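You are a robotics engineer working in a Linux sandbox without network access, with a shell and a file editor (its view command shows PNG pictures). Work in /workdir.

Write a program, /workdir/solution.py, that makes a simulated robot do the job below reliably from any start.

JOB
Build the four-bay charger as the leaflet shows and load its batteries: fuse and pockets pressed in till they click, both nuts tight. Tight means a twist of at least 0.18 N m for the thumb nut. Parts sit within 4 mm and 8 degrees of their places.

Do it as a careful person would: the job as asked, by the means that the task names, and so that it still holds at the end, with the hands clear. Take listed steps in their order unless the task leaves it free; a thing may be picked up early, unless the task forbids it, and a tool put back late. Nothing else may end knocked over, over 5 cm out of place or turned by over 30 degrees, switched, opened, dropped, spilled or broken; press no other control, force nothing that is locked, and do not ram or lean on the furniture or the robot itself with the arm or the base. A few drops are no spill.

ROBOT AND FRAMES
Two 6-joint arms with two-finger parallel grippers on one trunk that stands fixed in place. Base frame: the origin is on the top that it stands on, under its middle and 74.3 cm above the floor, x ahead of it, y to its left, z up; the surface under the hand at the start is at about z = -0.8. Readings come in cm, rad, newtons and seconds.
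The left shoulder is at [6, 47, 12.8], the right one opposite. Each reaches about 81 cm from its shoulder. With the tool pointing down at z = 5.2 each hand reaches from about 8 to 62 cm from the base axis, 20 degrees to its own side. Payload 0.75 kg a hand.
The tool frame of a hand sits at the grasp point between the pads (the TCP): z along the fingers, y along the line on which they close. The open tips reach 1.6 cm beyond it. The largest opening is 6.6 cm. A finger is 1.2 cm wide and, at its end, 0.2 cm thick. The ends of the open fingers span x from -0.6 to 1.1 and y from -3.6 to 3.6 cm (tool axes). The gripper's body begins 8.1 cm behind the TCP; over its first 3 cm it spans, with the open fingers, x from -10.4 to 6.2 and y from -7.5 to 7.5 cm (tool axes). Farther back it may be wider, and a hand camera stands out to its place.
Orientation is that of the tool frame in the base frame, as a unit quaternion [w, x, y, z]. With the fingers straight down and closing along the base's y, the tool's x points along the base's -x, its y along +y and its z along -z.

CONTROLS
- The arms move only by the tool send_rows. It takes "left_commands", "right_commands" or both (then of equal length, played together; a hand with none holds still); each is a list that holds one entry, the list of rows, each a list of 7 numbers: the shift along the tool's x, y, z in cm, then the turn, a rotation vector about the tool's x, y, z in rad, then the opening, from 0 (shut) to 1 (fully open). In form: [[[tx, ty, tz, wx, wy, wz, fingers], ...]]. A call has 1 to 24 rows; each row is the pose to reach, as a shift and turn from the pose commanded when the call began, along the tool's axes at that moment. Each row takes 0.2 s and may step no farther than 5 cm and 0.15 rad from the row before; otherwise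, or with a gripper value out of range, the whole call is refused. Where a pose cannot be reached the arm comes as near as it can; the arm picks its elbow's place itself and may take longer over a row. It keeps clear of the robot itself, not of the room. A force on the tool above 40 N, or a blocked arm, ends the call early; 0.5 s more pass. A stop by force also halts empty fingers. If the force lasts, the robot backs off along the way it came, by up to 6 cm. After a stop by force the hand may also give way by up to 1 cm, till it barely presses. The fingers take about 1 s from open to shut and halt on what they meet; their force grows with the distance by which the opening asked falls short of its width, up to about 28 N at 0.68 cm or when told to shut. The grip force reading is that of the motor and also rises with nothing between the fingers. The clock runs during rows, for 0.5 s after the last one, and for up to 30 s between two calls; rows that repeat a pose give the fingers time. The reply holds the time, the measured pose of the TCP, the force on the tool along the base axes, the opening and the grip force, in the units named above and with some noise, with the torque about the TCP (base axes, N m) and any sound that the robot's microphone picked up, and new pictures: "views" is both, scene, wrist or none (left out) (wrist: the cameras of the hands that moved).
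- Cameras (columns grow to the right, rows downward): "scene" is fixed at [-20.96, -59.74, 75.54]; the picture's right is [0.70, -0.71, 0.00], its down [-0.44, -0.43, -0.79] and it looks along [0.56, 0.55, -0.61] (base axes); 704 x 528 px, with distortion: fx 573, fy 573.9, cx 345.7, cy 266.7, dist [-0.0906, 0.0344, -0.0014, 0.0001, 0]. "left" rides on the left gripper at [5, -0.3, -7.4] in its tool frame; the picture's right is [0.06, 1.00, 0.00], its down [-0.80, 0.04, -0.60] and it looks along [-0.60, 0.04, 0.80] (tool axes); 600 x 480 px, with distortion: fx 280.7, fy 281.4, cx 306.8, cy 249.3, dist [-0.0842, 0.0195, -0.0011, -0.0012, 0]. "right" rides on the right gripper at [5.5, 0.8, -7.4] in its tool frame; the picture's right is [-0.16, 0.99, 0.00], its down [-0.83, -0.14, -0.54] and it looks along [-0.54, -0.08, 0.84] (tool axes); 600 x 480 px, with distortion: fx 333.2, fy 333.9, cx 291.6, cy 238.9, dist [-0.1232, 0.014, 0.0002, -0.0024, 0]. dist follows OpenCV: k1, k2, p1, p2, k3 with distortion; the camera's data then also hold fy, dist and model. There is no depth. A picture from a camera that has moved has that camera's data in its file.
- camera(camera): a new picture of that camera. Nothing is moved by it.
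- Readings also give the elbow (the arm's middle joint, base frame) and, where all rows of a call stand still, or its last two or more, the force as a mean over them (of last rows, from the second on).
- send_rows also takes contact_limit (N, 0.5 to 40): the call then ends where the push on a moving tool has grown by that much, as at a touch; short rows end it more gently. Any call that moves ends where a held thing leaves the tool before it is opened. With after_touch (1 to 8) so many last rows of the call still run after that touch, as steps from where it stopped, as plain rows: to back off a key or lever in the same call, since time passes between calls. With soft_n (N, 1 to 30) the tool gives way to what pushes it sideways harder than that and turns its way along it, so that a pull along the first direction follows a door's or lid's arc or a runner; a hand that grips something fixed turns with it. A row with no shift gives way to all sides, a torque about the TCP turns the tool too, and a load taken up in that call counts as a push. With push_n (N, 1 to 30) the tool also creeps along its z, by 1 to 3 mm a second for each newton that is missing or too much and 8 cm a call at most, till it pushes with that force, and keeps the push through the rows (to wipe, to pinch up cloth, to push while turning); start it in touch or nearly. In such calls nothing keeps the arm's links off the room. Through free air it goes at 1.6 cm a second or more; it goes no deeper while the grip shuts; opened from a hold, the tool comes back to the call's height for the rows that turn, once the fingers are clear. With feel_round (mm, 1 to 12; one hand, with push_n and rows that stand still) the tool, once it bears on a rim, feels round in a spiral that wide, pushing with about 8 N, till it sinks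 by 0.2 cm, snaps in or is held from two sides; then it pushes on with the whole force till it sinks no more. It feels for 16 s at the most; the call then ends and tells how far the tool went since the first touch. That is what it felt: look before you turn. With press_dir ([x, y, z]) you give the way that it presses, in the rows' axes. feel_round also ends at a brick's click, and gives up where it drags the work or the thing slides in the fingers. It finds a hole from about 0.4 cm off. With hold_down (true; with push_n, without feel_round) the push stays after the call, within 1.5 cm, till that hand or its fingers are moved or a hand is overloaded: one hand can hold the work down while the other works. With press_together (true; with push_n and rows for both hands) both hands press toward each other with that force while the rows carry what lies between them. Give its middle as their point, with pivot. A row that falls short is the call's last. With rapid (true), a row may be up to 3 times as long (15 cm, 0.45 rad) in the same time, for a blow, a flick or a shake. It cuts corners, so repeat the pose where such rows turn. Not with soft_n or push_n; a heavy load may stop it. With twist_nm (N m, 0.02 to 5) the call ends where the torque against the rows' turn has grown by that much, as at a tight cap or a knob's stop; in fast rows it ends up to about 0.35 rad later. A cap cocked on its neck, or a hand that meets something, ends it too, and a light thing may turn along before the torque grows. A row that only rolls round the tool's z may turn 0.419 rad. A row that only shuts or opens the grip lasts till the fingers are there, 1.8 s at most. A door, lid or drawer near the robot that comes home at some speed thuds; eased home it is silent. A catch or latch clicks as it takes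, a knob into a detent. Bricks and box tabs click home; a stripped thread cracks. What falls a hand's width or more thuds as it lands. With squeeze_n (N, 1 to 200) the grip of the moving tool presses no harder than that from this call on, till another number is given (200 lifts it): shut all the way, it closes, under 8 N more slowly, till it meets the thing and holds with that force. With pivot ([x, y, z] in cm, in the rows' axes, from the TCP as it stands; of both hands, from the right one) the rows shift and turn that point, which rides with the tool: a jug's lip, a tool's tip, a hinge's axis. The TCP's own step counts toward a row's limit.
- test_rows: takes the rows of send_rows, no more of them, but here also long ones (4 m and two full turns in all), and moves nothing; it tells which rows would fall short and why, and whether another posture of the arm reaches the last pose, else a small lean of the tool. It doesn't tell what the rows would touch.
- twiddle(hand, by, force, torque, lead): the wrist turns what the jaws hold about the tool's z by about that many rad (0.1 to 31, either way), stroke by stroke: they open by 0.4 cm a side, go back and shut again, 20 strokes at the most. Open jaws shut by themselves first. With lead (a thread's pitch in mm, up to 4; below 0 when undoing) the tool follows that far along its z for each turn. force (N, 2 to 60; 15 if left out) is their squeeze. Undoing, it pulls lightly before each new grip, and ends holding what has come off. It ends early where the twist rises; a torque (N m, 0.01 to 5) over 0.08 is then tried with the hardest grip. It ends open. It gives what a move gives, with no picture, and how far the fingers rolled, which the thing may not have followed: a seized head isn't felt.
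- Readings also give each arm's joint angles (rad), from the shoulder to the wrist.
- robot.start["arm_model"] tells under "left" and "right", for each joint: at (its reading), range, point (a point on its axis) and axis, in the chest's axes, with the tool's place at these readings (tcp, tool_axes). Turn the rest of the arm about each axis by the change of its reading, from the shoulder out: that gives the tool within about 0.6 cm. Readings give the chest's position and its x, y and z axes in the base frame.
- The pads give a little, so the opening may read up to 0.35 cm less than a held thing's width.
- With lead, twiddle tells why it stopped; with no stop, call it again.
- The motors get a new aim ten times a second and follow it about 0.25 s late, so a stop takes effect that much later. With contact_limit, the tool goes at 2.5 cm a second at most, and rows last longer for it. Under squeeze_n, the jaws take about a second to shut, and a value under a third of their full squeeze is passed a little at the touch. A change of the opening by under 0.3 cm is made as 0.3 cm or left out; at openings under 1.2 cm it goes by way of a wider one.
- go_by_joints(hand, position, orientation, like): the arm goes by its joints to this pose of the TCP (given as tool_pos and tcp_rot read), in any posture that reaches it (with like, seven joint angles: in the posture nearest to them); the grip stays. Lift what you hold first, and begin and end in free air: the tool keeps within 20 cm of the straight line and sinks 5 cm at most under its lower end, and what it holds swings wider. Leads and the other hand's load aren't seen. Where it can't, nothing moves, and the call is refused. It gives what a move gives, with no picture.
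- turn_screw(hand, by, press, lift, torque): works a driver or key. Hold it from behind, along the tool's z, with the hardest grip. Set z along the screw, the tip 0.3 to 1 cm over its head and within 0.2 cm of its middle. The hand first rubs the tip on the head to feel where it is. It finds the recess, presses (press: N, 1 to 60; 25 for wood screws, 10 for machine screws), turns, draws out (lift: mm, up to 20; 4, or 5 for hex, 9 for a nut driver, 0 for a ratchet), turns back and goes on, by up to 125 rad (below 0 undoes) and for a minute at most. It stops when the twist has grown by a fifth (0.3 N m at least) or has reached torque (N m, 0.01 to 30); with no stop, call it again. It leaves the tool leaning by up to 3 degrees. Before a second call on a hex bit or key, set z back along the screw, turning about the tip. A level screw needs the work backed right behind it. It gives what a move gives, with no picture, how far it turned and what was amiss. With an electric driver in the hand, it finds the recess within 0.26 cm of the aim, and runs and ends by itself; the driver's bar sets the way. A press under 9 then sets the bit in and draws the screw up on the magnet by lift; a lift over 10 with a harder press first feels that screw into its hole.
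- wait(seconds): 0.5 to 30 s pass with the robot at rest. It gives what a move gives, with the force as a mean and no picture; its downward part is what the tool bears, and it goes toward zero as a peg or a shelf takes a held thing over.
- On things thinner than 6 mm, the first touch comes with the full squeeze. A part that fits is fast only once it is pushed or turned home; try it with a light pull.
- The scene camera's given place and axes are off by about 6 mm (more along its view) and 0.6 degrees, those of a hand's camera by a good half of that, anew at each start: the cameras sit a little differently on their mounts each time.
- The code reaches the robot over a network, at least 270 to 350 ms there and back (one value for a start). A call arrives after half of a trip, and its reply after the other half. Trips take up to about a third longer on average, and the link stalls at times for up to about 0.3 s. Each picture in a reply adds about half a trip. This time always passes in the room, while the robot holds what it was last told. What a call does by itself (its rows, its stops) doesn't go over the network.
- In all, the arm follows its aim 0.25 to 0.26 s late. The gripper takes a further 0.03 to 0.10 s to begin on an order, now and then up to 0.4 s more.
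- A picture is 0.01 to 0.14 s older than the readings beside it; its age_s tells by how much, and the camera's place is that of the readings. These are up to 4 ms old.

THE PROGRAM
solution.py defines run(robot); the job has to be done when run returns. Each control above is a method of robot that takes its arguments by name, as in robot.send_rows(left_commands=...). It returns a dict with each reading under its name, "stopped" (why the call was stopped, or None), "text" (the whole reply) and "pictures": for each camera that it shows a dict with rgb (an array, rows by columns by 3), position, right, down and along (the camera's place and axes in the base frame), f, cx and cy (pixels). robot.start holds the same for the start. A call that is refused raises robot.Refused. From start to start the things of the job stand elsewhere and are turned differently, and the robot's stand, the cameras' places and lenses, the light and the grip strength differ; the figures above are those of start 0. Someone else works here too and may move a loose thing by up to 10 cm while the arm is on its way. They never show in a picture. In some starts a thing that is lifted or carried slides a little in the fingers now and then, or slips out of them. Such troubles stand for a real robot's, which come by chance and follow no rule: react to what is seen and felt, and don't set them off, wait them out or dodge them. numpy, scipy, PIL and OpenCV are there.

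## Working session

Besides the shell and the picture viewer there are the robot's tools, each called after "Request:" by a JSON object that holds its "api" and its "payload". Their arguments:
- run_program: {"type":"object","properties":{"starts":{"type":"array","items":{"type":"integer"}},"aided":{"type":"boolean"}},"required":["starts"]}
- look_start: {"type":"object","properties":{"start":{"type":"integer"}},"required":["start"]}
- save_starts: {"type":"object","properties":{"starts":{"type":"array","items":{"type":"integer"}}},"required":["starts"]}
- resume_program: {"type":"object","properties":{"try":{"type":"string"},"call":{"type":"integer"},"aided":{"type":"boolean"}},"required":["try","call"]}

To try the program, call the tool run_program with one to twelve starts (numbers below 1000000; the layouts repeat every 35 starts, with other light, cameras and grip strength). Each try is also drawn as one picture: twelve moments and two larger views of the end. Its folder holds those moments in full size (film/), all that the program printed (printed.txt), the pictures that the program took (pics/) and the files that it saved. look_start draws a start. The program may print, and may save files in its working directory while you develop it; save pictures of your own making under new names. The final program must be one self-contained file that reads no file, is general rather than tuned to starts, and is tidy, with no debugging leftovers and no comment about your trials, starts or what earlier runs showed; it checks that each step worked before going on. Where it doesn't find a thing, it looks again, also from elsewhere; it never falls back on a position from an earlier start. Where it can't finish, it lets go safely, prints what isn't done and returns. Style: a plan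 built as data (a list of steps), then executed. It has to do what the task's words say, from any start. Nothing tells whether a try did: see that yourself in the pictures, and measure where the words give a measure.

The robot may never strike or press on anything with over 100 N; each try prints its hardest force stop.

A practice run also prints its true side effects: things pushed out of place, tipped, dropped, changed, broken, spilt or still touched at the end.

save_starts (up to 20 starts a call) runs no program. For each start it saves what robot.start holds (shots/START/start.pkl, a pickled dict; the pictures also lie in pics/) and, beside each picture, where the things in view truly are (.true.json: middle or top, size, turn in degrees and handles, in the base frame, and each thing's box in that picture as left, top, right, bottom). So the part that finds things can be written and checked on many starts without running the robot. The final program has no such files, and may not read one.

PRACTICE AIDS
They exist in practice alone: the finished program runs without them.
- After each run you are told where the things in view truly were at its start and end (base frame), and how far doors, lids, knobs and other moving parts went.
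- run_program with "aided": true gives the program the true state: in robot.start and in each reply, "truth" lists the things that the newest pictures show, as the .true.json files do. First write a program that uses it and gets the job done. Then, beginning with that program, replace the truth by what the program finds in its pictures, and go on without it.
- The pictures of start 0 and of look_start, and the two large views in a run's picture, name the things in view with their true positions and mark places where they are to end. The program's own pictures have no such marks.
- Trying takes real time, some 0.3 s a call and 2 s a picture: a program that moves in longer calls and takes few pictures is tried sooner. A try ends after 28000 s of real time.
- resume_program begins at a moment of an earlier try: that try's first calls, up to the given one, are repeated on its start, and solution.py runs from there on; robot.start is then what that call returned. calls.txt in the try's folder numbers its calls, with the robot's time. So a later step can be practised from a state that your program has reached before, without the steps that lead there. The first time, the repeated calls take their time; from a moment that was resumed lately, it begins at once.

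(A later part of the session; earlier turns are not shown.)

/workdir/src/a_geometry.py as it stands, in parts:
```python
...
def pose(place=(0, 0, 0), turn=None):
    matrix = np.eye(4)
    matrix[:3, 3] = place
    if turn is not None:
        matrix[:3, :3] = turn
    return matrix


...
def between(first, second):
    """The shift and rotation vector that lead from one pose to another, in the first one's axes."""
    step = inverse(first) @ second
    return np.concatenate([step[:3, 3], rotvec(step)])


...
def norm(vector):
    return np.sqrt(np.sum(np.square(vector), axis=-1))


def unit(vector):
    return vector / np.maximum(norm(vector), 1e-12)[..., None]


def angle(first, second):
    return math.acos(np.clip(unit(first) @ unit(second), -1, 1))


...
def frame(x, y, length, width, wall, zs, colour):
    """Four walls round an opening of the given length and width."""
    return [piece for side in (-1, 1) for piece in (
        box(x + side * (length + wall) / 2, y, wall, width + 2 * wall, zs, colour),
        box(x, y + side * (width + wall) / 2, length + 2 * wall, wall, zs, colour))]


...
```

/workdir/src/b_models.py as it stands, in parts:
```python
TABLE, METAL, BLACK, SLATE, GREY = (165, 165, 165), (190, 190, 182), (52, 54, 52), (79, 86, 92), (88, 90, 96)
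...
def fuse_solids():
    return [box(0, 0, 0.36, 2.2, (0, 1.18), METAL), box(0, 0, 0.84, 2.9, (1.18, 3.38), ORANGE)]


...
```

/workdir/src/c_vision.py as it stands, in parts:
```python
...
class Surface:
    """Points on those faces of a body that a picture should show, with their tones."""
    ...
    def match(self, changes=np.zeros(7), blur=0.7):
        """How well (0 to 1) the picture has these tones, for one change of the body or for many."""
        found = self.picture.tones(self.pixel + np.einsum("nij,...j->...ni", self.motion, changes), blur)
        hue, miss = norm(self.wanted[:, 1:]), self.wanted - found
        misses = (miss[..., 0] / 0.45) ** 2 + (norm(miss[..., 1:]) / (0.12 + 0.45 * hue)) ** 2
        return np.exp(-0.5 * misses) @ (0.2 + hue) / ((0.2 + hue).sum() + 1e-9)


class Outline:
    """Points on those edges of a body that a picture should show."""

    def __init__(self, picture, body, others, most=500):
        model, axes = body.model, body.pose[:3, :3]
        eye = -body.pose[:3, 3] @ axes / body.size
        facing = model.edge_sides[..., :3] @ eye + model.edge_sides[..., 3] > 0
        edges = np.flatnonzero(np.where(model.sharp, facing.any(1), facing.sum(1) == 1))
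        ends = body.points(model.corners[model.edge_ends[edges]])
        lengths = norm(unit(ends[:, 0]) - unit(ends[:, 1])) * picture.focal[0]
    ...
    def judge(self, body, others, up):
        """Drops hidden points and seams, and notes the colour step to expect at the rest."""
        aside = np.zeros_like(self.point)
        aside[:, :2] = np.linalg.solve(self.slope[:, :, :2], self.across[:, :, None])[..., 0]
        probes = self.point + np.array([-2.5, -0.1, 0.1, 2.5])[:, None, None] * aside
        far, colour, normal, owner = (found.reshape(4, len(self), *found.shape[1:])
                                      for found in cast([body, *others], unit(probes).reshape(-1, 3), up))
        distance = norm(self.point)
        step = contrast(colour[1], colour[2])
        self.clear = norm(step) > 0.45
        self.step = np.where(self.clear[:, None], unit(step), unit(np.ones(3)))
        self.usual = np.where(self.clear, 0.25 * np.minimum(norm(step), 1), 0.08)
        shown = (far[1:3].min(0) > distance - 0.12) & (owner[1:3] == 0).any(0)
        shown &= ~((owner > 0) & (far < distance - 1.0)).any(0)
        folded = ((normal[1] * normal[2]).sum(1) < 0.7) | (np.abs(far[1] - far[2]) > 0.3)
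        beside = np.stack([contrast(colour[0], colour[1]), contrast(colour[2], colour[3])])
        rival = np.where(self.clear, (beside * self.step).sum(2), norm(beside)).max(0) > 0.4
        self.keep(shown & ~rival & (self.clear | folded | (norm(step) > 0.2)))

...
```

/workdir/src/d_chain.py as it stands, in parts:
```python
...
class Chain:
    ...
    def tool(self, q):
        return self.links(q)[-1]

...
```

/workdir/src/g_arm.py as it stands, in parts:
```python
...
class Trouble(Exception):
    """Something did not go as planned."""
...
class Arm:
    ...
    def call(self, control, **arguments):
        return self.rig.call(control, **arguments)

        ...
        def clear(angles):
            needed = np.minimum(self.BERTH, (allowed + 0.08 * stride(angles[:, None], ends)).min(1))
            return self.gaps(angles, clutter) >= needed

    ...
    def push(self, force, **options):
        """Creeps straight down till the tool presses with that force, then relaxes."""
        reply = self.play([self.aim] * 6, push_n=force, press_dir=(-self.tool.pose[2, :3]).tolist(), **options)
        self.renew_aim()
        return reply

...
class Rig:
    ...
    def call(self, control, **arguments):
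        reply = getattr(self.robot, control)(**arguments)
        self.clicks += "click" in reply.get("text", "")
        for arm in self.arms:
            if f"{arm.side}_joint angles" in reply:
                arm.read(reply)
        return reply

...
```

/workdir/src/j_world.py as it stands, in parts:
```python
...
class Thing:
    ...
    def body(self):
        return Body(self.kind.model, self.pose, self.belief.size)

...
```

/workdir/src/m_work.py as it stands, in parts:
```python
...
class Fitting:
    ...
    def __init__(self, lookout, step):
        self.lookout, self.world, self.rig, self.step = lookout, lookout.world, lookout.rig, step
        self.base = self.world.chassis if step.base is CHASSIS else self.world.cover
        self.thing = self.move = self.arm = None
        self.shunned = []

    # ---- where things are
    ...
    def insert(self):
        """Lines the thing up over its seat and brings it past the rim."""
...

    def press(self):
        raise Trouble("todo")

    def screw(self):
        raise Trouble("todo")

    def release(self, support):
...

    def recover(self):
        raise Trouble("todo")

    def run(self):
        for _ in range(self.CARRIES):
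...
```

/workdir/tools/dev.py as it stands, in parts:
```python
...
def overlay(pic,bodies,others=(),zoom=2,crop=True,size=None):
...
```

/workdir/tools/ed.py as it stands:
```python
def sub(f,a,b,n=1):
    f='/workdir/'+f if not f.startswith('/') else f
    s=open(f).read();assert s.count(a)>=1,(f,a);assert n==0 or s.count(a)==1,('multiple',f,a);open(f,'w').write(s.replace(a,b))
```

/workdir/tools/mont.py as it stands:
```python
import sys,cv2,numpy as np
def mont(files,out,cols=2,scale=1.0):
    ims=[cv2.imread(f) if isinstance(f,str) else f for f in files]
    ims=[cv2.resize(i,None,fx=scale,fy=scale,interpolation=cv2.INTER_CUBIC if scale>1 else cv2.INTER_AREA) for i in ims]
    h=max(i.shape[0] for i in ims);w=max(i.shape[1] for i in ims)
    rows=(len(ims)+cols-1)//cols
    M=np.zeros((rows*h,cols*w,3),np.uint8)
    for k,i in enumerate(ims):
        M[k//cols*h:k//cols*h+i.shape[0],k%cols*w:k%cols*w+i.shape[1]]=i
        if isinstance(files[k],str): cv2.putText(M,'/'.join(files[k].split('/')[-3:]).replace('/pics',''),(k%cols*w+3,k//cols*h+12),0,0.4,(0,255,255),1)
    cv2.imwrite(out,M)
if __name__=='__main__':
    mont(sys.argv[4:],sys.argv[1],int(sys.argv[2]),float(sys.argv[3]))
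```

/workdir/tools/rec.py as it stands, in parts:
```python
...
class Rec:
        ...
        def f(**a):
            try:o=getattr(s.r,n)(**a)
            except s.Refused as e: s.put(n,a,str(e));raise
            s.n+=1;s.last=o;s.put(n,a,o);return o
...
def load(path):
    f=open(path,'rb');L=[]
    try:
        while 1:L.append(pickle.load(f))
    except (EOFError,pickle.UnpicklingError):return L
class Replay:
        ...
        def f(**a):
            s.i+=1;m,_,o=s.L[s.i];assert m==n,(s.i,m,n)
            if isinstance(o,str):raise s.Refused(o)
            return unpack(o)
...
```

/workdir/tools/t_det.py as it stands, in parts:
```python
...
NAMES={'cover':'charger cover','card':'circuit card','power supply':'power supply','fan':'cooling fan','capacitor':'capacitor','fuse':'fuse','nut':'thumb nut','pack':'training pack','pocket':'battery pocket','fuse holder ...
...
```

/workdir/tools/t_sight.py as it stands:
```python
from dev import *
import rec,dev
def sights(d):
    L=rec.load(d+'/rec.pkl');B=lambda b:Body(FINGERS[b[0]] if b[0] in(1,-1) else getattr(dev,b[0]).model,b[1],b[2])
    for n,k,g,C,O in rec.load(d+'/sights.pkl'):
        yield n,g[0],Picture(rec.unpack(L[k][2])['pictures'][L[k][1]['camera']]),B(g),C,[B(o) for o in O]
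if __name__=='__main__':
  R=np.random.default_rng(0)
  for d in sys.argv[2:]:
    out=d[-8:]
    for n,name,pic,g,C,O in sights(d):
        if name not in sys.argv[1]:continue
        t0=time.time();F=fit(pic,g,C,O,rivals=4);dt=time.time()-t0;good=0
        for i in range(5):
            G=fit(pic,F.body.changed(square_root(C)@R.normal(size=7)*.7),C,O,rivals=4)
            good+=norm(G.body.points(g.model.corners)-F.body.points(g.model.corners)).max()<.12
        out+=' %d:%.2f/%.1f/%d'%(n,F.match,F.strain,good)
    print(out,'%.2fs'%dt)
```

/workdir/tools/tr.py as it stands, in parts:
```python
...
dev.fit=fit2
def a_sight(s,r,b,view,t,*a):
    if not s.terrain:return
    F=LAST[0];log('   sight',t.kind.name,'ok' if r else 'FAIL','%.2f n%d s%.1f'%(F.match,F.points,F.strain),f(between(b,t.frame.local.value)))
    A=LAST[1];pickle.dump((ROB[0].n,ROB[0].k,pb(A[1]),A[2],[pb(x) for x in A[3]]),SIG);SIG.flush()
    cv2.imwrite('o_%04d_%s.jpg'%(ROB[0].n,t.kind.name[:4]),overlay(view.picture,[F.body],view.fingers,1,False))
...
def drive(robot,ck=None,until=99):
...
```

View /workdir/tmp/a.png

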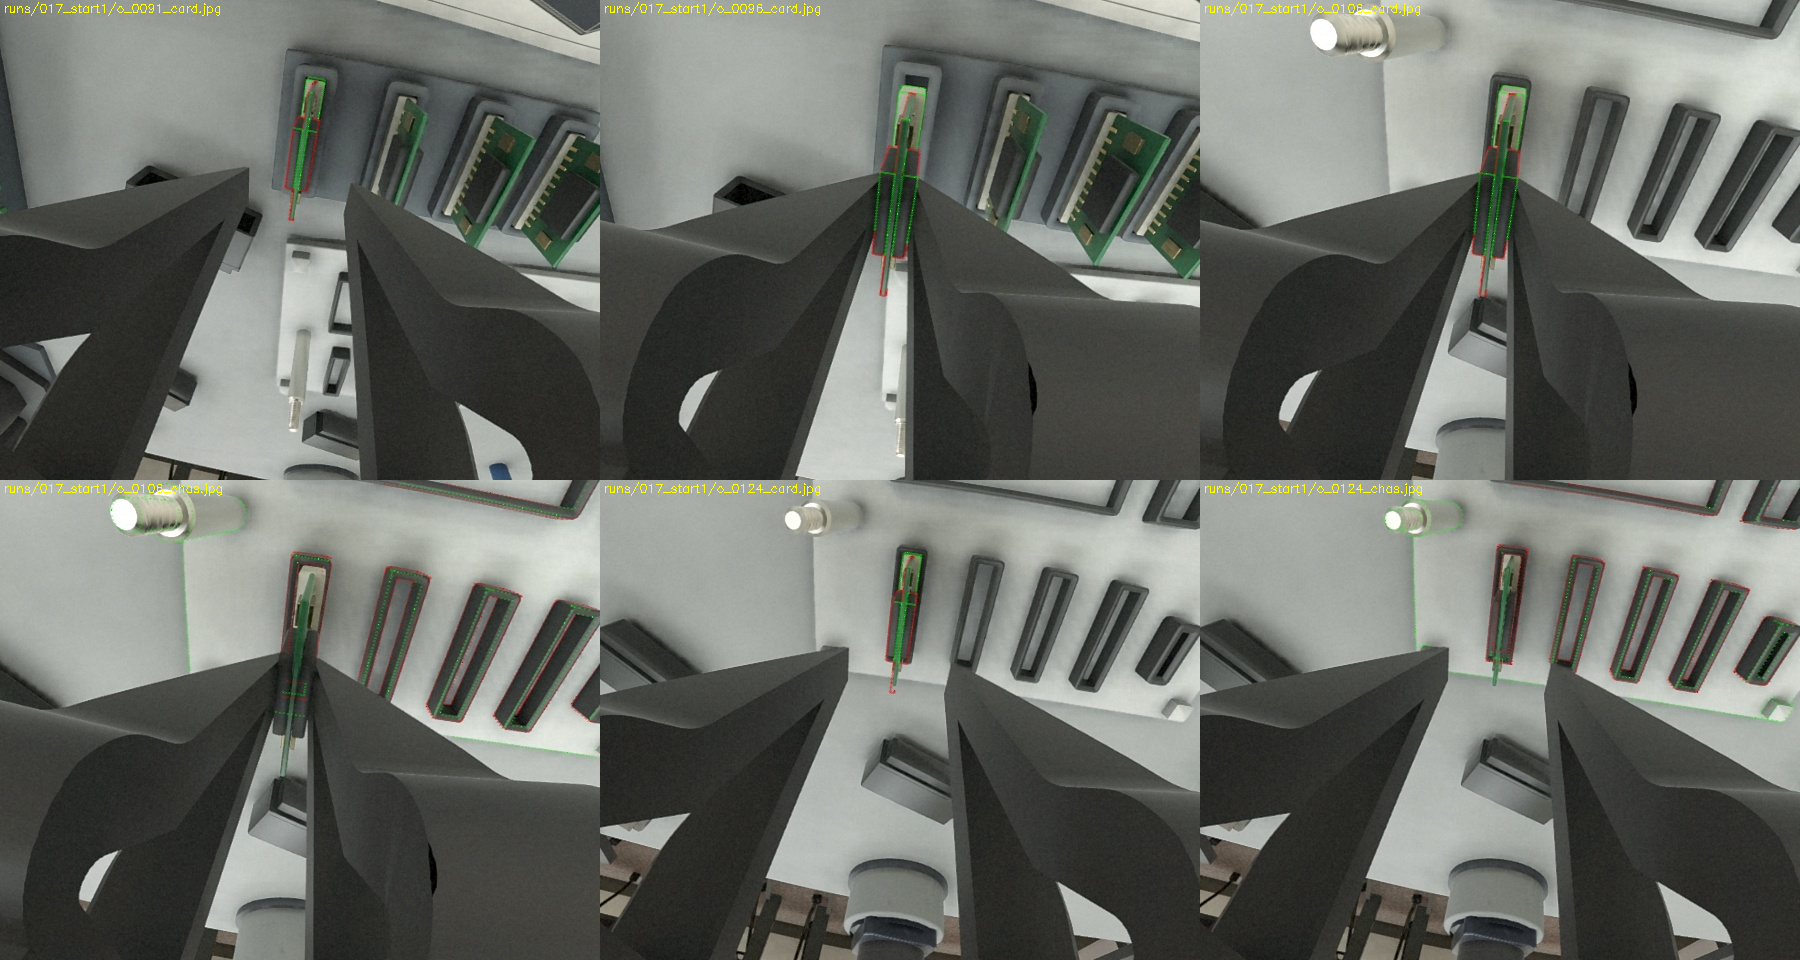

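```bash
cd /workdir/tools && cat >> t_sight.py <<'E'

def pair(pic,b,o,size=800):
    a=overlay(pic,[b],o,size=size)
    O=Outline(pic,b,list(o),1500);lo=np.maximum(O.pixel.min(0)-18,0).astype(int);hi=np.minimum(O.pixel.max(0)+18,pic.extent).astype(int)
    im=(255*(pic.raw[lo[1]:hi[1],lo[0]:hi[0],::-1]/255.)**.6).astype(np.uint8)
    return [a,cv2.resize(im,a.shape[1::-1],interpolation=cv2.INTER_CUBIC)]
def strip(ims,h=700,out='/workdir/tmp/a.png',W=1900):
    ims=[cv2.resize(i,(max(1,i.shape[1]*h//i.shape[0]),h),interpolation=cv2.INTER_AREA) for i in ims];rows=[[]]
    for i in ims:
        if sum(x.shape[1] for x in rows[-1])+i.shape[1]>W:rows.append([])
        rows[-1].append(i)
    rows=[np.hstack(r) for r in rows];w=max(r.shape[1] for r in rows)
    cv2.imwrite(out,np.vstack([np.pad(r,((0,0),(0,w-r.shape[1]),(0,0))) for r in rows]))
E
cat > q.py <<'E'
from t_sight import *
ims=[]
for n,name,pic,g,C,o in sights('../runs/017_start1'):
    if name=='CARD' and n in(91,96,106,124):
        F=fit(pic,g,C,o,rivals=4);ims+=pair(pic,F.body,o)
strip(ims)
E
OMP_NUM_THREADS=1 python q.py
```

```text
(no output)
```

View /workdir/tmp/a.png

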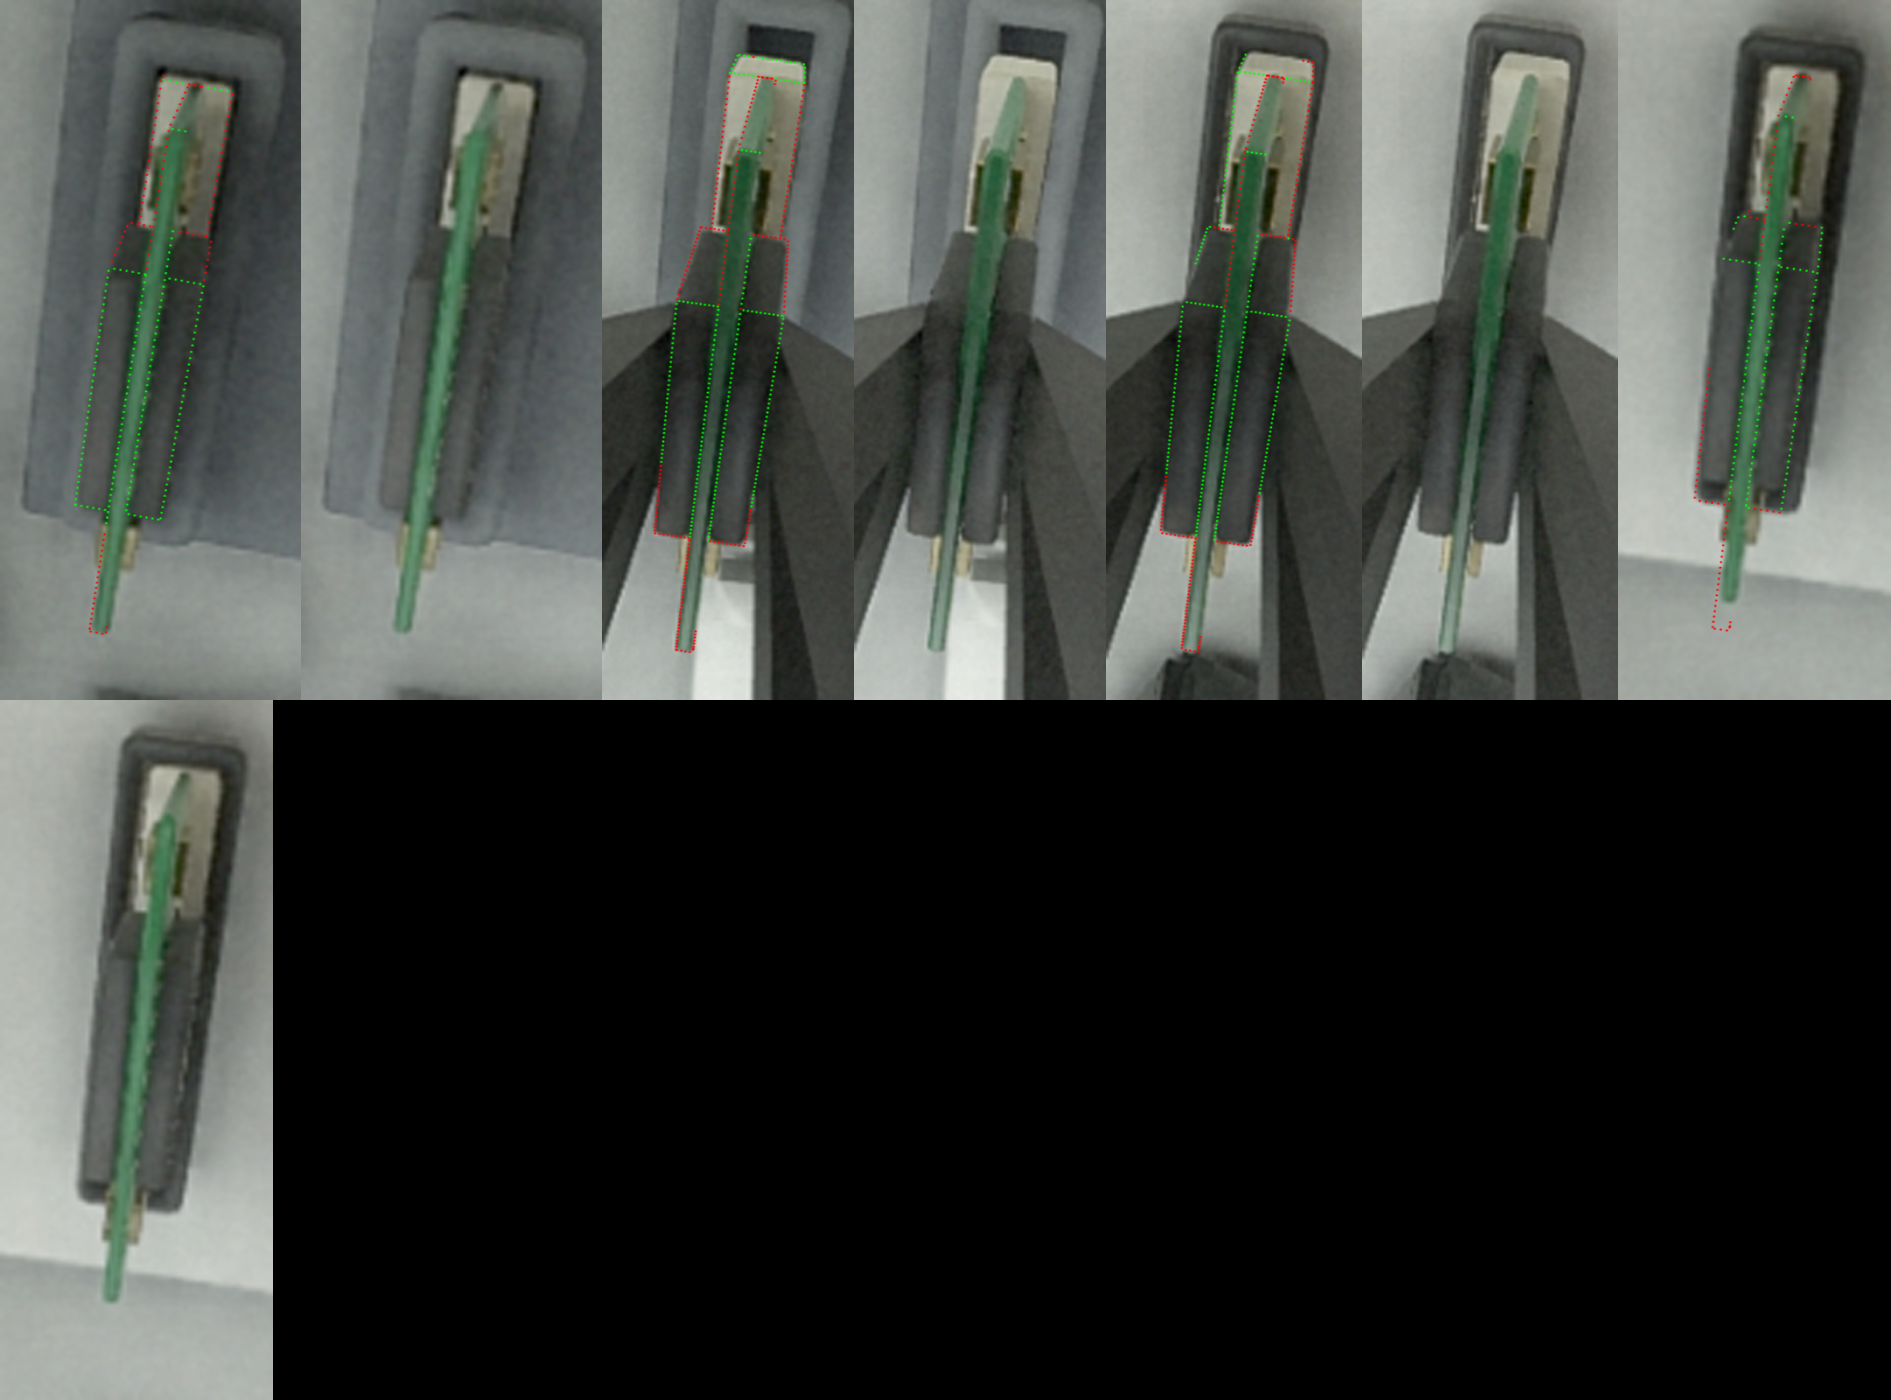

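```bash
cd /workdir/tools && cat > q.py <<'E'
from t_sight import *
L=rec.load('../runs/017_start1/rec.pkl')
for k in range(104,125):
    n,a,o=L[k]
    if isinstance(o,str):print(k,o);continue
    print(k,n,{x:y for x,y in a.items() if 'commands' not in x and x not in('position','like','orientation')},o.get('left_tool_pos'),o.get('left_ft_force'),o.get('left_wrist_torque'),o.get('left_grip_width'),[ (t['name'][:9],t['centre'],t['foot_top_z'],t.get('turn')) for t in o.get('truth',[]) if t['centre'][0]<36 and t['name'] in('circuit card','charger chassis')][:2] if n=='camera' else '')
print(L[106][2]['truth'][0])
E
OMP_NUM_THREADS=1 python q.py; ls ../runs/017_start1/film
```

```text
104 send_rows {} [28.56, 7.94, 6.09] [1.2, -2.0, -1.1] [0.03, 0.09, 0.02] 0.7 
105 send_rows {} [28.5, 7.9, 5.98] [-1.0, 2.1, -3.0] [-0.14, -0.03, 0.0] 0.7 
106 camera {'camera': 'left'} None None None None [('charger c', [33.6, 3.1, 3.3], [-0.6, 7.2], None), ('circuit c', [28.9, 8.5, 4.2], [2.1, 6.3], None)]
107 send_rows {} [28.6, 7.78, 6.24] [0.8, -0.8, -0.8] [0.04, -0.03, 0.0] 0.7 
108 send_rows {} [28.5, 7.74, 6.28] [2.3, -4.2, -0.1] [0.1, 0.11, 0.04] 0.7 
109 send_rows {} [28.57, 7.74, 6.25] [0.7, 0.5, -0.6] [0.01, -0.03, -0.04] 0.7 
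110 send_rows {} [28.52, 7.92, 6.24] [-0.8, 2.7, -1.5] [-0.07, -0.11, 0.01] 0.7 
111 send_rows {} [28.44, 7.78, 6.18] [0.6, -0.6, -1.0] [-0.02, 0.04, 0.02] 0.7 
112 send_rows {} [28.44, 7.73, 6.16] [0.1, -2.7, 0.3] [0.11, 0.11, 0.05] 0.7 
113 send_rows {} [28.38, 8.0, 5.95] [1.1, -2.9, -2.4] [0.11, 0.12, 0.04] 0.7 
114 send_rows {} [28.59, 7.62, 6.4] [2.0, -2.1, -0.2] [-0.02, -0.08, 0.01] 0.7 
115 send_rows {} [28.53, 7.83, 6.17] [-0.1, -2.3, 0.2] [0.08, 0.11, -0.01] 0.7 
116 send_rows {} [28.39, 7.98, 4.78] [-1.2, 1.8, 2.0] [-0.13, -0.02, -0.03] 0.74 
117 send_rows {} [28.43, 7.9, 4.76] [-1.9, 2.4, 17.9] [0.31, 0.32, 0.03] 0.74 
118 send_rows {} [28.42, 7.9, 4.76] [-2.8, 5.2, 18.5] [0.16, 0.32, 0.09] 0.74 
119 send_rows {'push_n': 10, 'press_dir': [0.010051166638714982, -0.01563269838958369, 0.9998272814792867], 'feel_round': 3} [28.47, 7.86, 4.73] [-7.2, 11.1, 12.7] [0.12, -0.07, 0.18] 0.7 
120 go_by_joints {'hand': 'left'} [28.47, 7.86, 4.73] [0.2, -1.1, 2.3] [-0.08, -0.08, 0.03] 0.7 
121 send_rows {} [28.47, 7.86, 4.73] [0.7, -2.2, 3.3] [0.12, 0.1, 0.03] 0.7 
122 send_rows {} [28.5, 7.84, 4.73] [1.8, -4.3, -0.3] [0.09, 0.07, 0.01] 2.81 
123 send_rows {} [28.74, 7.73, 9.67] [-0.6, -0.8, -3.2] [-0.12, -0.03, 0.01] 2.81 
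124 camera {'camera': 'left'} None None None None [('charger c', [33.6, 3.1, 3.3], [-0.6, 7.2], None), ('circuit c', [28.8, 8.6, 2.4], [0.3, 4.5], None)]
{'name': 'charger chassis', 'centre': [33.6, 3.1, 3.3], 'size': [22.1, 15.8, 7.8], 'yaw': -79.0, 'tilt': 0, 'foot_top_z': [-0.6, 7.2]}
00_0s.png
01_20s.png
02_33s.png
03_53s.png
04_78s.png
05_97s.png
06_114s.png
07_136s.png
08_166s.png
09_227s.png
10_254s.png
11_296s.png
```

```bash
cd /workdir
cd tools && python - <<'E'
from ed import sub
sub('src/m_work.py','''    def press(self):
        raise Trouble("todo")
''','''    def press(self):
        """Pushes the thing in lightly; with upright fingers, on till it clicks."""
        upright = angle(self.arm.tool.pose[:3, 2], -Z) < 20 * DEG
        self.arm.push(30 if upright else 12)
        self.thing.fast = self.rig.clicks > self.clicks
''')
sub('src/m_work.py','''        self.shunned = []
''','''        self.shunned, self.clicks = [], self.rig.clicks
''')
sub('src/m_work.py','''    def recover(self):
        raise Trouble("todo")
''','''    def recover(self):
        if self.arm is None or self.arm.held or not self.thing.found:
            raise Trouble("todo")
''')
E
cd .. && cat > tools/stub.sh <<'E'
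#!/bin/bash
# usage: stub.sh 'python args for tr.drive'
cat > /workdir/solution.py <<F
import os;os.environ['OMP_NUM_THREADS']='1'
import sys;sys.path.insert(0,'/workdir/tools')
import tr
def run(robot):tr.drive(robot,$1)
F
E
chmod +x tools/stub.sh; tools/stub.sh "'017_start10/ck_7',9"; ls runs/017_start1[06]/ck_7*
```

```text
runs/017_start10/ck_7_294.pkl
runs/017_start16/ck_7_258.pkl
```

Request:
{"api": "resume_program", "payload": {"try": "017_start10", "call": 294, "aided": true}}

```text
start 10: the program ran to its end; ended at 688 s after 21 calls; force stops 0; side effects: none; picture: runs/018_start10/film.png
truly, at the start (base frame, cm): charger chassis middle [27.4, 0.4, 3.9], turned -94.0 degrees; power supply middle [42.2, -29.2, 1.8], turned 76.0 degrees; circuit card middle [43.6, 11.5, 2.7], turned 78.0 degrees; circuit card middle [42.6, 9.2, 2.7], turned 77.0 degrees; circuit card middle [41.8, 5.5, 2.7], turned 77.0 degrees; circuit card middle [40.9, 1.8, 2.7], turned 77.0 degrees; cooling fan middle [33.8, 18.5, 2.1], turned 91.0 degrees; capacitor middle [14.9, -2.4, 1.8], turned -179.0 degrees; charger cover middle [43.7, 32.6, 4.0], turned -84.0 degrees; training pack middle [11.7, -30.8, 4.5], turned 103.0 degrees; training pack middle [16.4, -29.7, 4.5], turned 103.0 degrees; training pack middle [21.1, -28.7, 4.5], turned 103.0 degrees; training pack middle [25.8, -27.6, 4.5], turned 103.0 degrees; fuse middle [28.9, -17.0, 0.5], turned 65.0 degrees; thumb nut middle [39.9, -2.9, 0.8], turned 79.0 degrees; thumb nut middle [40.3, -12.6, 0.8], turned -26.0 degrees
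truly, at the end (base frame, cm): charger chassis middle [27.4, 0.4, 3.9], turned -94.0 degrees; power supply middle [31.5, 3.2, 2.6], turned 86.0 degrees; circuit card middle [24.0, 3.6, 2.9], turned 87.0 degrees; circuit card middle [23.7, 0.2, 2.9], turned 87.0 degrees; circuit card middle [24.2, 7.0, 2.9], turned 87.0 degrees; circuit card middle [23.5, -3.1, 2.9], turned 86.0 degrees; cooling fan middle [31.1, -4.1, 2.9], turned -94.0 degrees; capacitor middle [31.1, -7.1, 2.7], turned 32.0 degrees; charger cover middle [43.7, 32.6, 4.0], turned -84.0 degrees; training pack middle [11.7, -30.8, 4.5], turned 103.0 degrees; training pack middle [16.4, -29.7, 4.5], turned 103.0 degrees; training pack middle [21.1, -28.7, 4.5], turned 103.0 degrees; training pack middle [25.8, -27.6, 4.5], turned 103.0 degrees; fuse middle [15.5, -15.7, 1.5], turned 97.0 degrees; thumb nut middle [39.9, -2.9, 0.8], turned 79.0 degrees; thumb nut middle [40.3, -12.6, 0.8], turned -26.0 degrees
315 The fuse: it is not where it was.
GAVE UP at step 7 todo
cpu 2
```

```bash
cd /workdir && cut -c1-170 runs/018_start10/log.txt; python tools/mont.py tmp/a.png 3 0.9 runs/018_start10/o_*
```

```text
 294 STEP 7
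 294 CARRY fuse right via [ 18. -16.] from [ 30. -16.] tilt 45 45 w3.55 cost 11.5
 297    sight fuse ok 0.66 n205 s1.5 [ 0.6 -2.6  1.1  1.4 -0.2  0.1]
 300   grasp [-1.2 -0.   0.7 -0.  -1.1 -0. ] w3.42
 302    sight fuse ok 0.71 n259 s1.5 [-0.9 -1.1  0.3  0.4 -1.6 -1.3]
 305    sight fuse ok 0.61 n259 s1.4 [ 1.1  0.6 -0.  -0.1 -0.5  4.1]
 308    dip 0.17 [-3.2  0.9  2.1 -0.4  0.2 -0. ] F[ 0  3 10] w3.42
 308   release [-3.2  0.9  2.1 -0.4  0.2 -0. ] F[ 0  3 10] w3.42
 311 CARRY fuse right final from [ 18. -16.] tilt 45 45 w0.88 cost 5.9
 315    sight fuse FAIL 0.36 n112 s3.3 [0. 0. 0. 0. 0. 0.]
 315 !! The fuse: it is not where it was.
```

View /workdir/tmp/a.png

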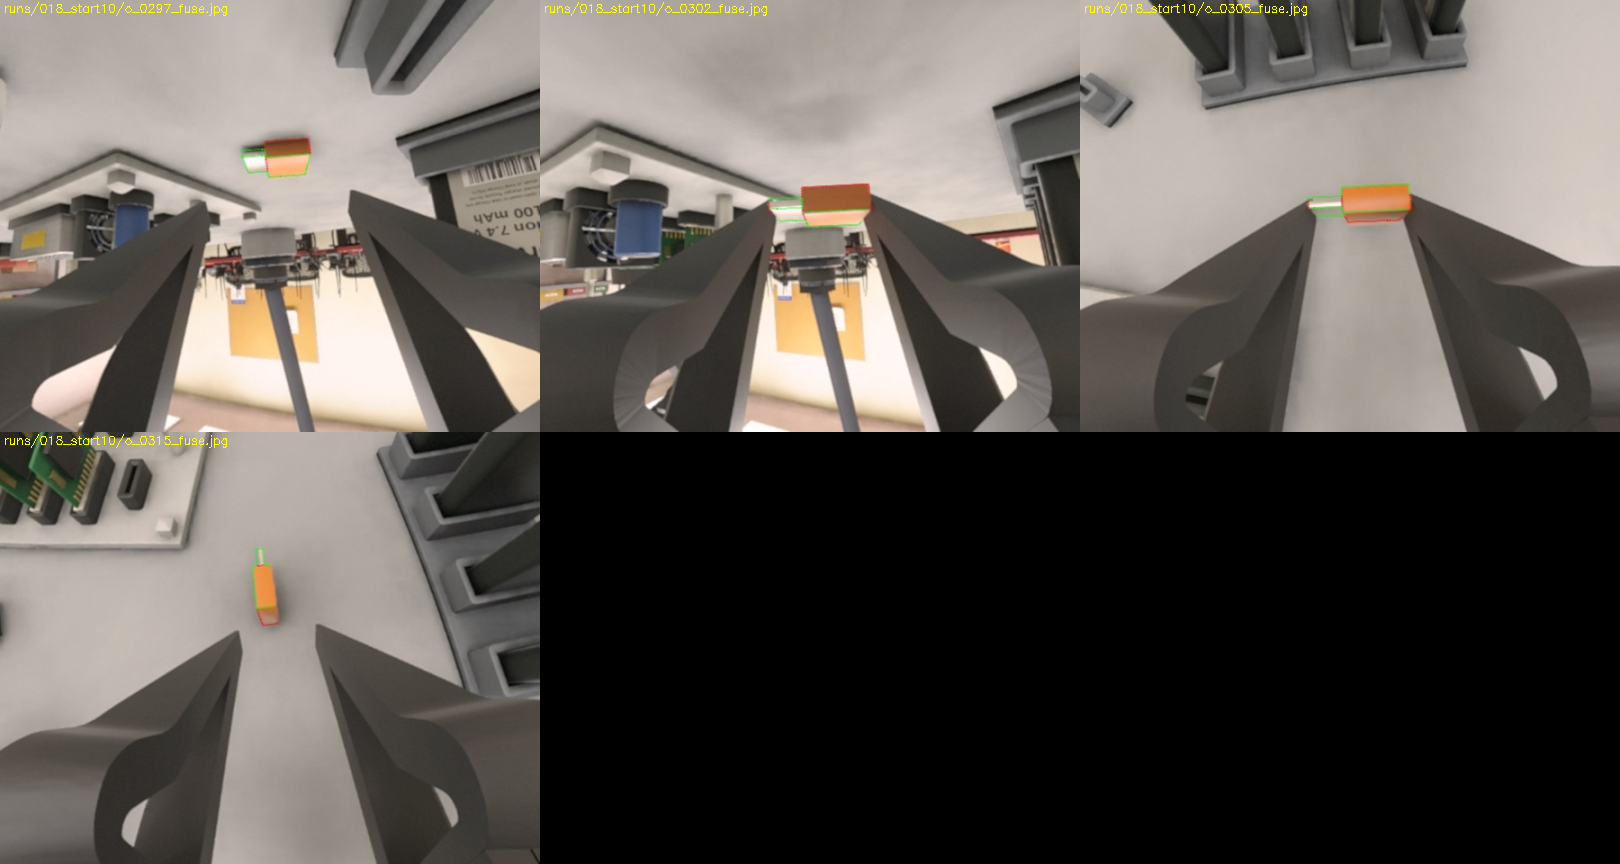

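```bash
cd /workdir/tools && cat > z.py <<'E'
"""zoom: python z.py RUN call[:NAME] ..."""
from t_sight import *
ims=[];want=[a.split(':') for a in sys.argv[2:]]
for n,name,pic,g,C,o in sights('/workdir/runs/'+sys.argv[1]):
    if any(int(w[0])==n and (len(w)<2 or w[1]==name) for w in want):
        F=fit(pic,g,C,o,rivals=4);G=fit(pic,F.body,C,o,rivals=4);ims+=pair(pic,F.body,o,600)
        print(n,name,'%.2f s%.1f'%(F.match,F.strain),between(g.pose,F.body.pose)*[10,10,10,57,57,57],'col %.2f'%Surface(pic,F.body,o).match(),'| %.2f'%G.match,between(F.body.pose,G.body.pose)*[10,10,10,57,57,57])
strip(ims,int(os.environ.get('H',450)))
E
OMP_NUM_THREADS=1 python z.py 018_start10 297 305 315
```

```text
297 FUSE 0.66 s1.5 [ 1.15 -3.39  1.24  1.35 -0.36  0.15] col 0.71 | 0.65 [ 0.15 -0.15  0.05 -0.14 -0.22  0.03]
305 FUSE 0.61 s1.4 [ 1.15  0.68 -0.   -0.17 -0.68  4.16] col 0.86 | 0.61 [ 0.09  0.05  0.03 -0.1  -0.25  0.09]
315 FUSE 0.34 s2.8 [ 9.77 -0.08  4.    0.15  0.83 -0.08] col 0.87 | 0.37 [ 1.86  0.1   0.14  0.15 -3.04 -0.14]
```

View /workdir/tmp/a.png

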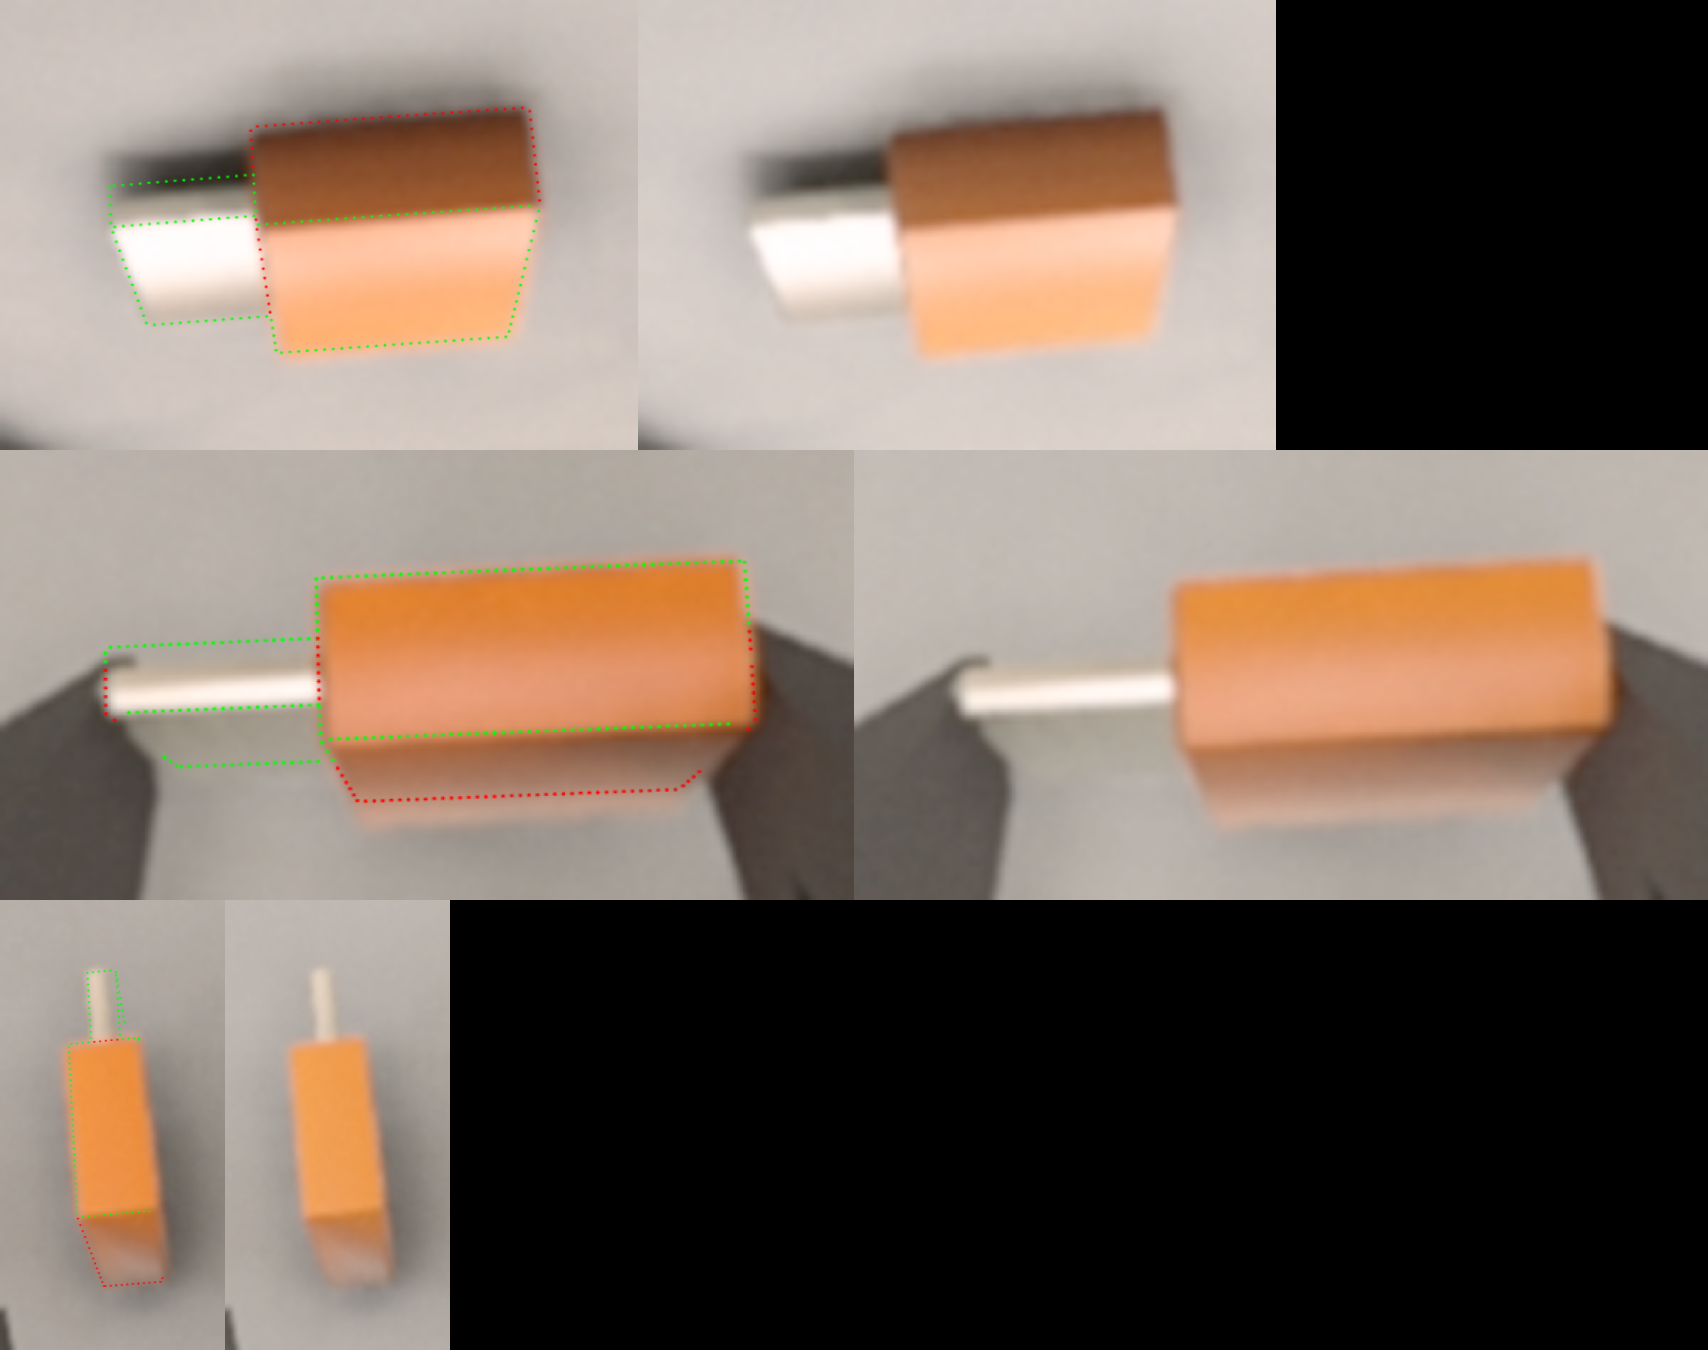

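```bash
cd /workdir/tools && python - <<'E'
from ed import sub
sub('src/c_vision.py','''        self.clear = norm(step) > 0.45
        self.step = np.where(self.clear[:, None], unit(step), unit(np.ones(3)))
''','''        certain = step - np.clip(step.mean(1, keepdims=True), -SHADING, SHADING)
        self.clear = norm(certain) > 0.15
        self.step = np.where(self.clear[:, None], unit(certain), unit(np.ones(3)))
''')
sub('src/c_vision.py','''class Outline:
''','''SHADING = 0.17    # how much of a step in lightness may be made or undone by the light


class Outline:
''')
sub('src/b_models.py','box(0, 0, 0.36, 2.2, (0, 1.18), METAL)','box(0, 0, 0.26, 2.1, (0, 1.18), METAL)')
sub('tools/tr.py',"f(between(b,t.frame.local.value)))\n","f(between(b,t.frame.local.value)),truth(t))\n")
sub('tools/tr.py',"def a_sight(",'''NAMES={'chassis':'charger chassis','cover':'charger cover','card':'circuit card','fan':'cooling fan','nut':'thumb nut','pack':'training pack','pocket':'battery pocket'}
def truth(t):
    T=[x for x in ROB[0].last.get('truth',[]) if x['name']==NAMES.get(t.kind.name,t.kind.name)]
    if not T:return ''
    m=t.body.middle;x=min(T,key=lambda x:norm(m-x['centre']));return 'T%s t%d'%((10*(m-x['centre'])).round().astype(int),x.get('tilt',0))
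def a_sight(''')
E
OMP_NUM_THREADS=1 python z.py 018_start10 297 302 305 315; OMP_NUM_THREADS=1 python t_sight.py CARD,CAPACITOR,SUPPLY ../runs/017_start1 ../runs/017_start3 ../runs/017_start10;  (OMP_NUM_THREADS=1 nohup python t_det.py 0 1 4 9 10 > ../tmp/det.txt 2>&1 &)
```

```text
297 FUSE 0.68 s1.3 [ 0.62 -3.46  1.42  0.4  -0.08 -0.44] col 0.71 | 0.68 [ 0.07 -0.18  0.03 -0.04 -0.02 -0.14]
302 FUSE 0.58 s1.3 [-0.92 -0.77  0.24  0.91 -1.36 -0.84] col 0.76 | 0.58 [ 0.05  0.07 -0.02  0.11 -0.13  0.02]
305 FUSE 0.62 s1.1 [ 0.76  0.87 -0.05  0.29 -0.07  4.28] col 0.86 | 0.61 [ 0.02 -0.   -0.02  0.1  -0.    0.04]
315 FUSE 0.62 s3.4 [10.6  -1.06  4.5   0.14 -1.22 -0.52] col 0.86 | 0.61 [ 0.27 -0.34  0.16  0.17 -0.53 -0.41]
7_start1 91:0.70/0.9/5 96:0.62/0.7/5 100:0.63/0.5/5 106:0.62/0.8/5 124:0.67/0.6/0 0.17s
7_start3 88:0.69/1.3/3 94:0.58/2.2/3 97:0.63/0.8/3 102:0.65/1.3/4 118:0.72/1.2/5 120:0.73/1.0/5 125:0.60/0.9/3 127:0.63/0.6/4 129:0.63/0.3/3 135:0.61/0.5/4 0.18s
_start10 93:0.63/1.5/2 98:0.53/1.8/4 101:0.54/1.6/1 103:0.56/0.6/5 116:0.65/0.9/2 119:0.71/1.3/5 124:0.58/0.8/5 128:0.57/0.4/5 132:0.59/1.0/5 141:0.71/0.6/4 143:0.69/1.3/5 148:0.59/0.9/5 151:0.59/0.5/5 154:0.61/0.9/5 166:0.68/0.5/4 168:0.70/1.4/5 173:0.57/0.9/5 176:0.61/0.5/5 181:0.61/0.8/4 198:0.65/0.5/3 202:0.87/0.5/5 207:0.74/1.1/5 210:0.74/0.3/5 216:0.76/0.3/5 231:0.87/0.5/5 233:0.68/0.8/5 238:0.62/1.6/3 241:0.56/0.5/3 248:0.50/1.3/4 265:0.80/0.5/1 0.12s
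```

Request:
{"api": "resume_program", "payload": {"try": "017_start10", "call": 294, "aided": true}}

```text
start 10: the program ran to its end; ended at 903 s after 160 calls; force stops 0; side effects: none; picture: runs/019_start10/film.png
truly, at the start (base frame, cm): charger chassis middle [27.4, 0.4, 3.9], turned -94.0 degrees; power supply middle [42.2, -29.2, 1.8], turned 76.0 degrees; circuit card middle [43.6, 11.5, 2.7], turned 78.0 degrees; circuit card middle [42.6, 9.2, 2.7], turned 77.0 degrees; circuit card middle [41.8, 5.5, 2.7], turned 77.0 degrees; circuit card middle [40.9, 1.8, 2.7], turned 77.0 degrees; cooling fan middle [33.8, 18.5, 2.1], turned 91.0 degrees; capacitor middle [14.9, -2.4, 1.8], turned -179.0 degrees; charger cover middle [43.7, 32.6, 4.0], turned -84.0 degrees; training pack middle [11.7, -30.8, 4.5], turned 103.0 degrees; training pack middle [16.4, -29.7, 4.5], turned 103.0 degrees; training pack middle [21.1, -28.7, 4.5], turned 103.0 degrees; training pack middle [25.8, -27.6, 4.5], turned 103.0 degrees; fuse middle [28.9, -17.0, 0.5], turned 65.0 degrees; thumb nut middle [39.9, -2.9, 0.8], turned 79.0 degrees; thumb nut middle [40.3, -12.6, 0.8], turned -26.0 degrees
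truly, at the end (base frame, cm): charger chassis middle [27.4, 0.5, 3.9], turned -94.0 degrees; power supply middle [31.5, 3.2, 2.6], turned 86.0 degrees; circuit card middle [24.0, 3.6, 2.9], turned 87.0 degrees; circuit card middle [23.7, 0.2, 2.9], turned 87.0 degrees; circuit card middle [24.2, 7.0, 2.9], turned 87.0 degrees; circuit card middle [23.5, -3.1, 2.9], turned 86.0 degrees; cooling fan middle [31.1, -4.1, 2.9], turned -94.0 degrees; capacitor middle [31.1, -7.0, 2.7], turned 32.0 degrees; charger cover middle [43.7, 32.6, 4.0], turned -84.0 degrees; training pack middle [11.7, -30.8, 4.5], turned 103.0 degrees; training pack middle [16.4, -29.7, 4.5], turned 103.0 degrees; training pack middle [21.1, -28.7, 4.5], turned 103.0 degrees; training pack middle [25.8, -27.6, 4.5], turned 103.0 degrees; fuse middle [23.3, -6.4, 2.6], turned -95.0 degrees; thumb nut middle [39.9, -2.9, 0.8], turned 79.0 degrees; thumb nut middle [40.3, -12.6, 0.8], turned -26.0 degrees
340 The fuse: it is not home yet.
353 The fuse: it is not home yet.
364 The fuse: it is not home yet.
375 The fuse: it is not home yet.
386 The fuse: it is not home yet.
398 The fuse: it is not home yet.
409 The fuse: it is not home yet.
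420 The fuse: it is not home yet.
431 The fuse: it is not home yet.
442 The fuse: it is not home yet.
454 The fuse: it is not home yet.
GAVE UP at step 7 the fuse could not be fitted
cpu 11
```

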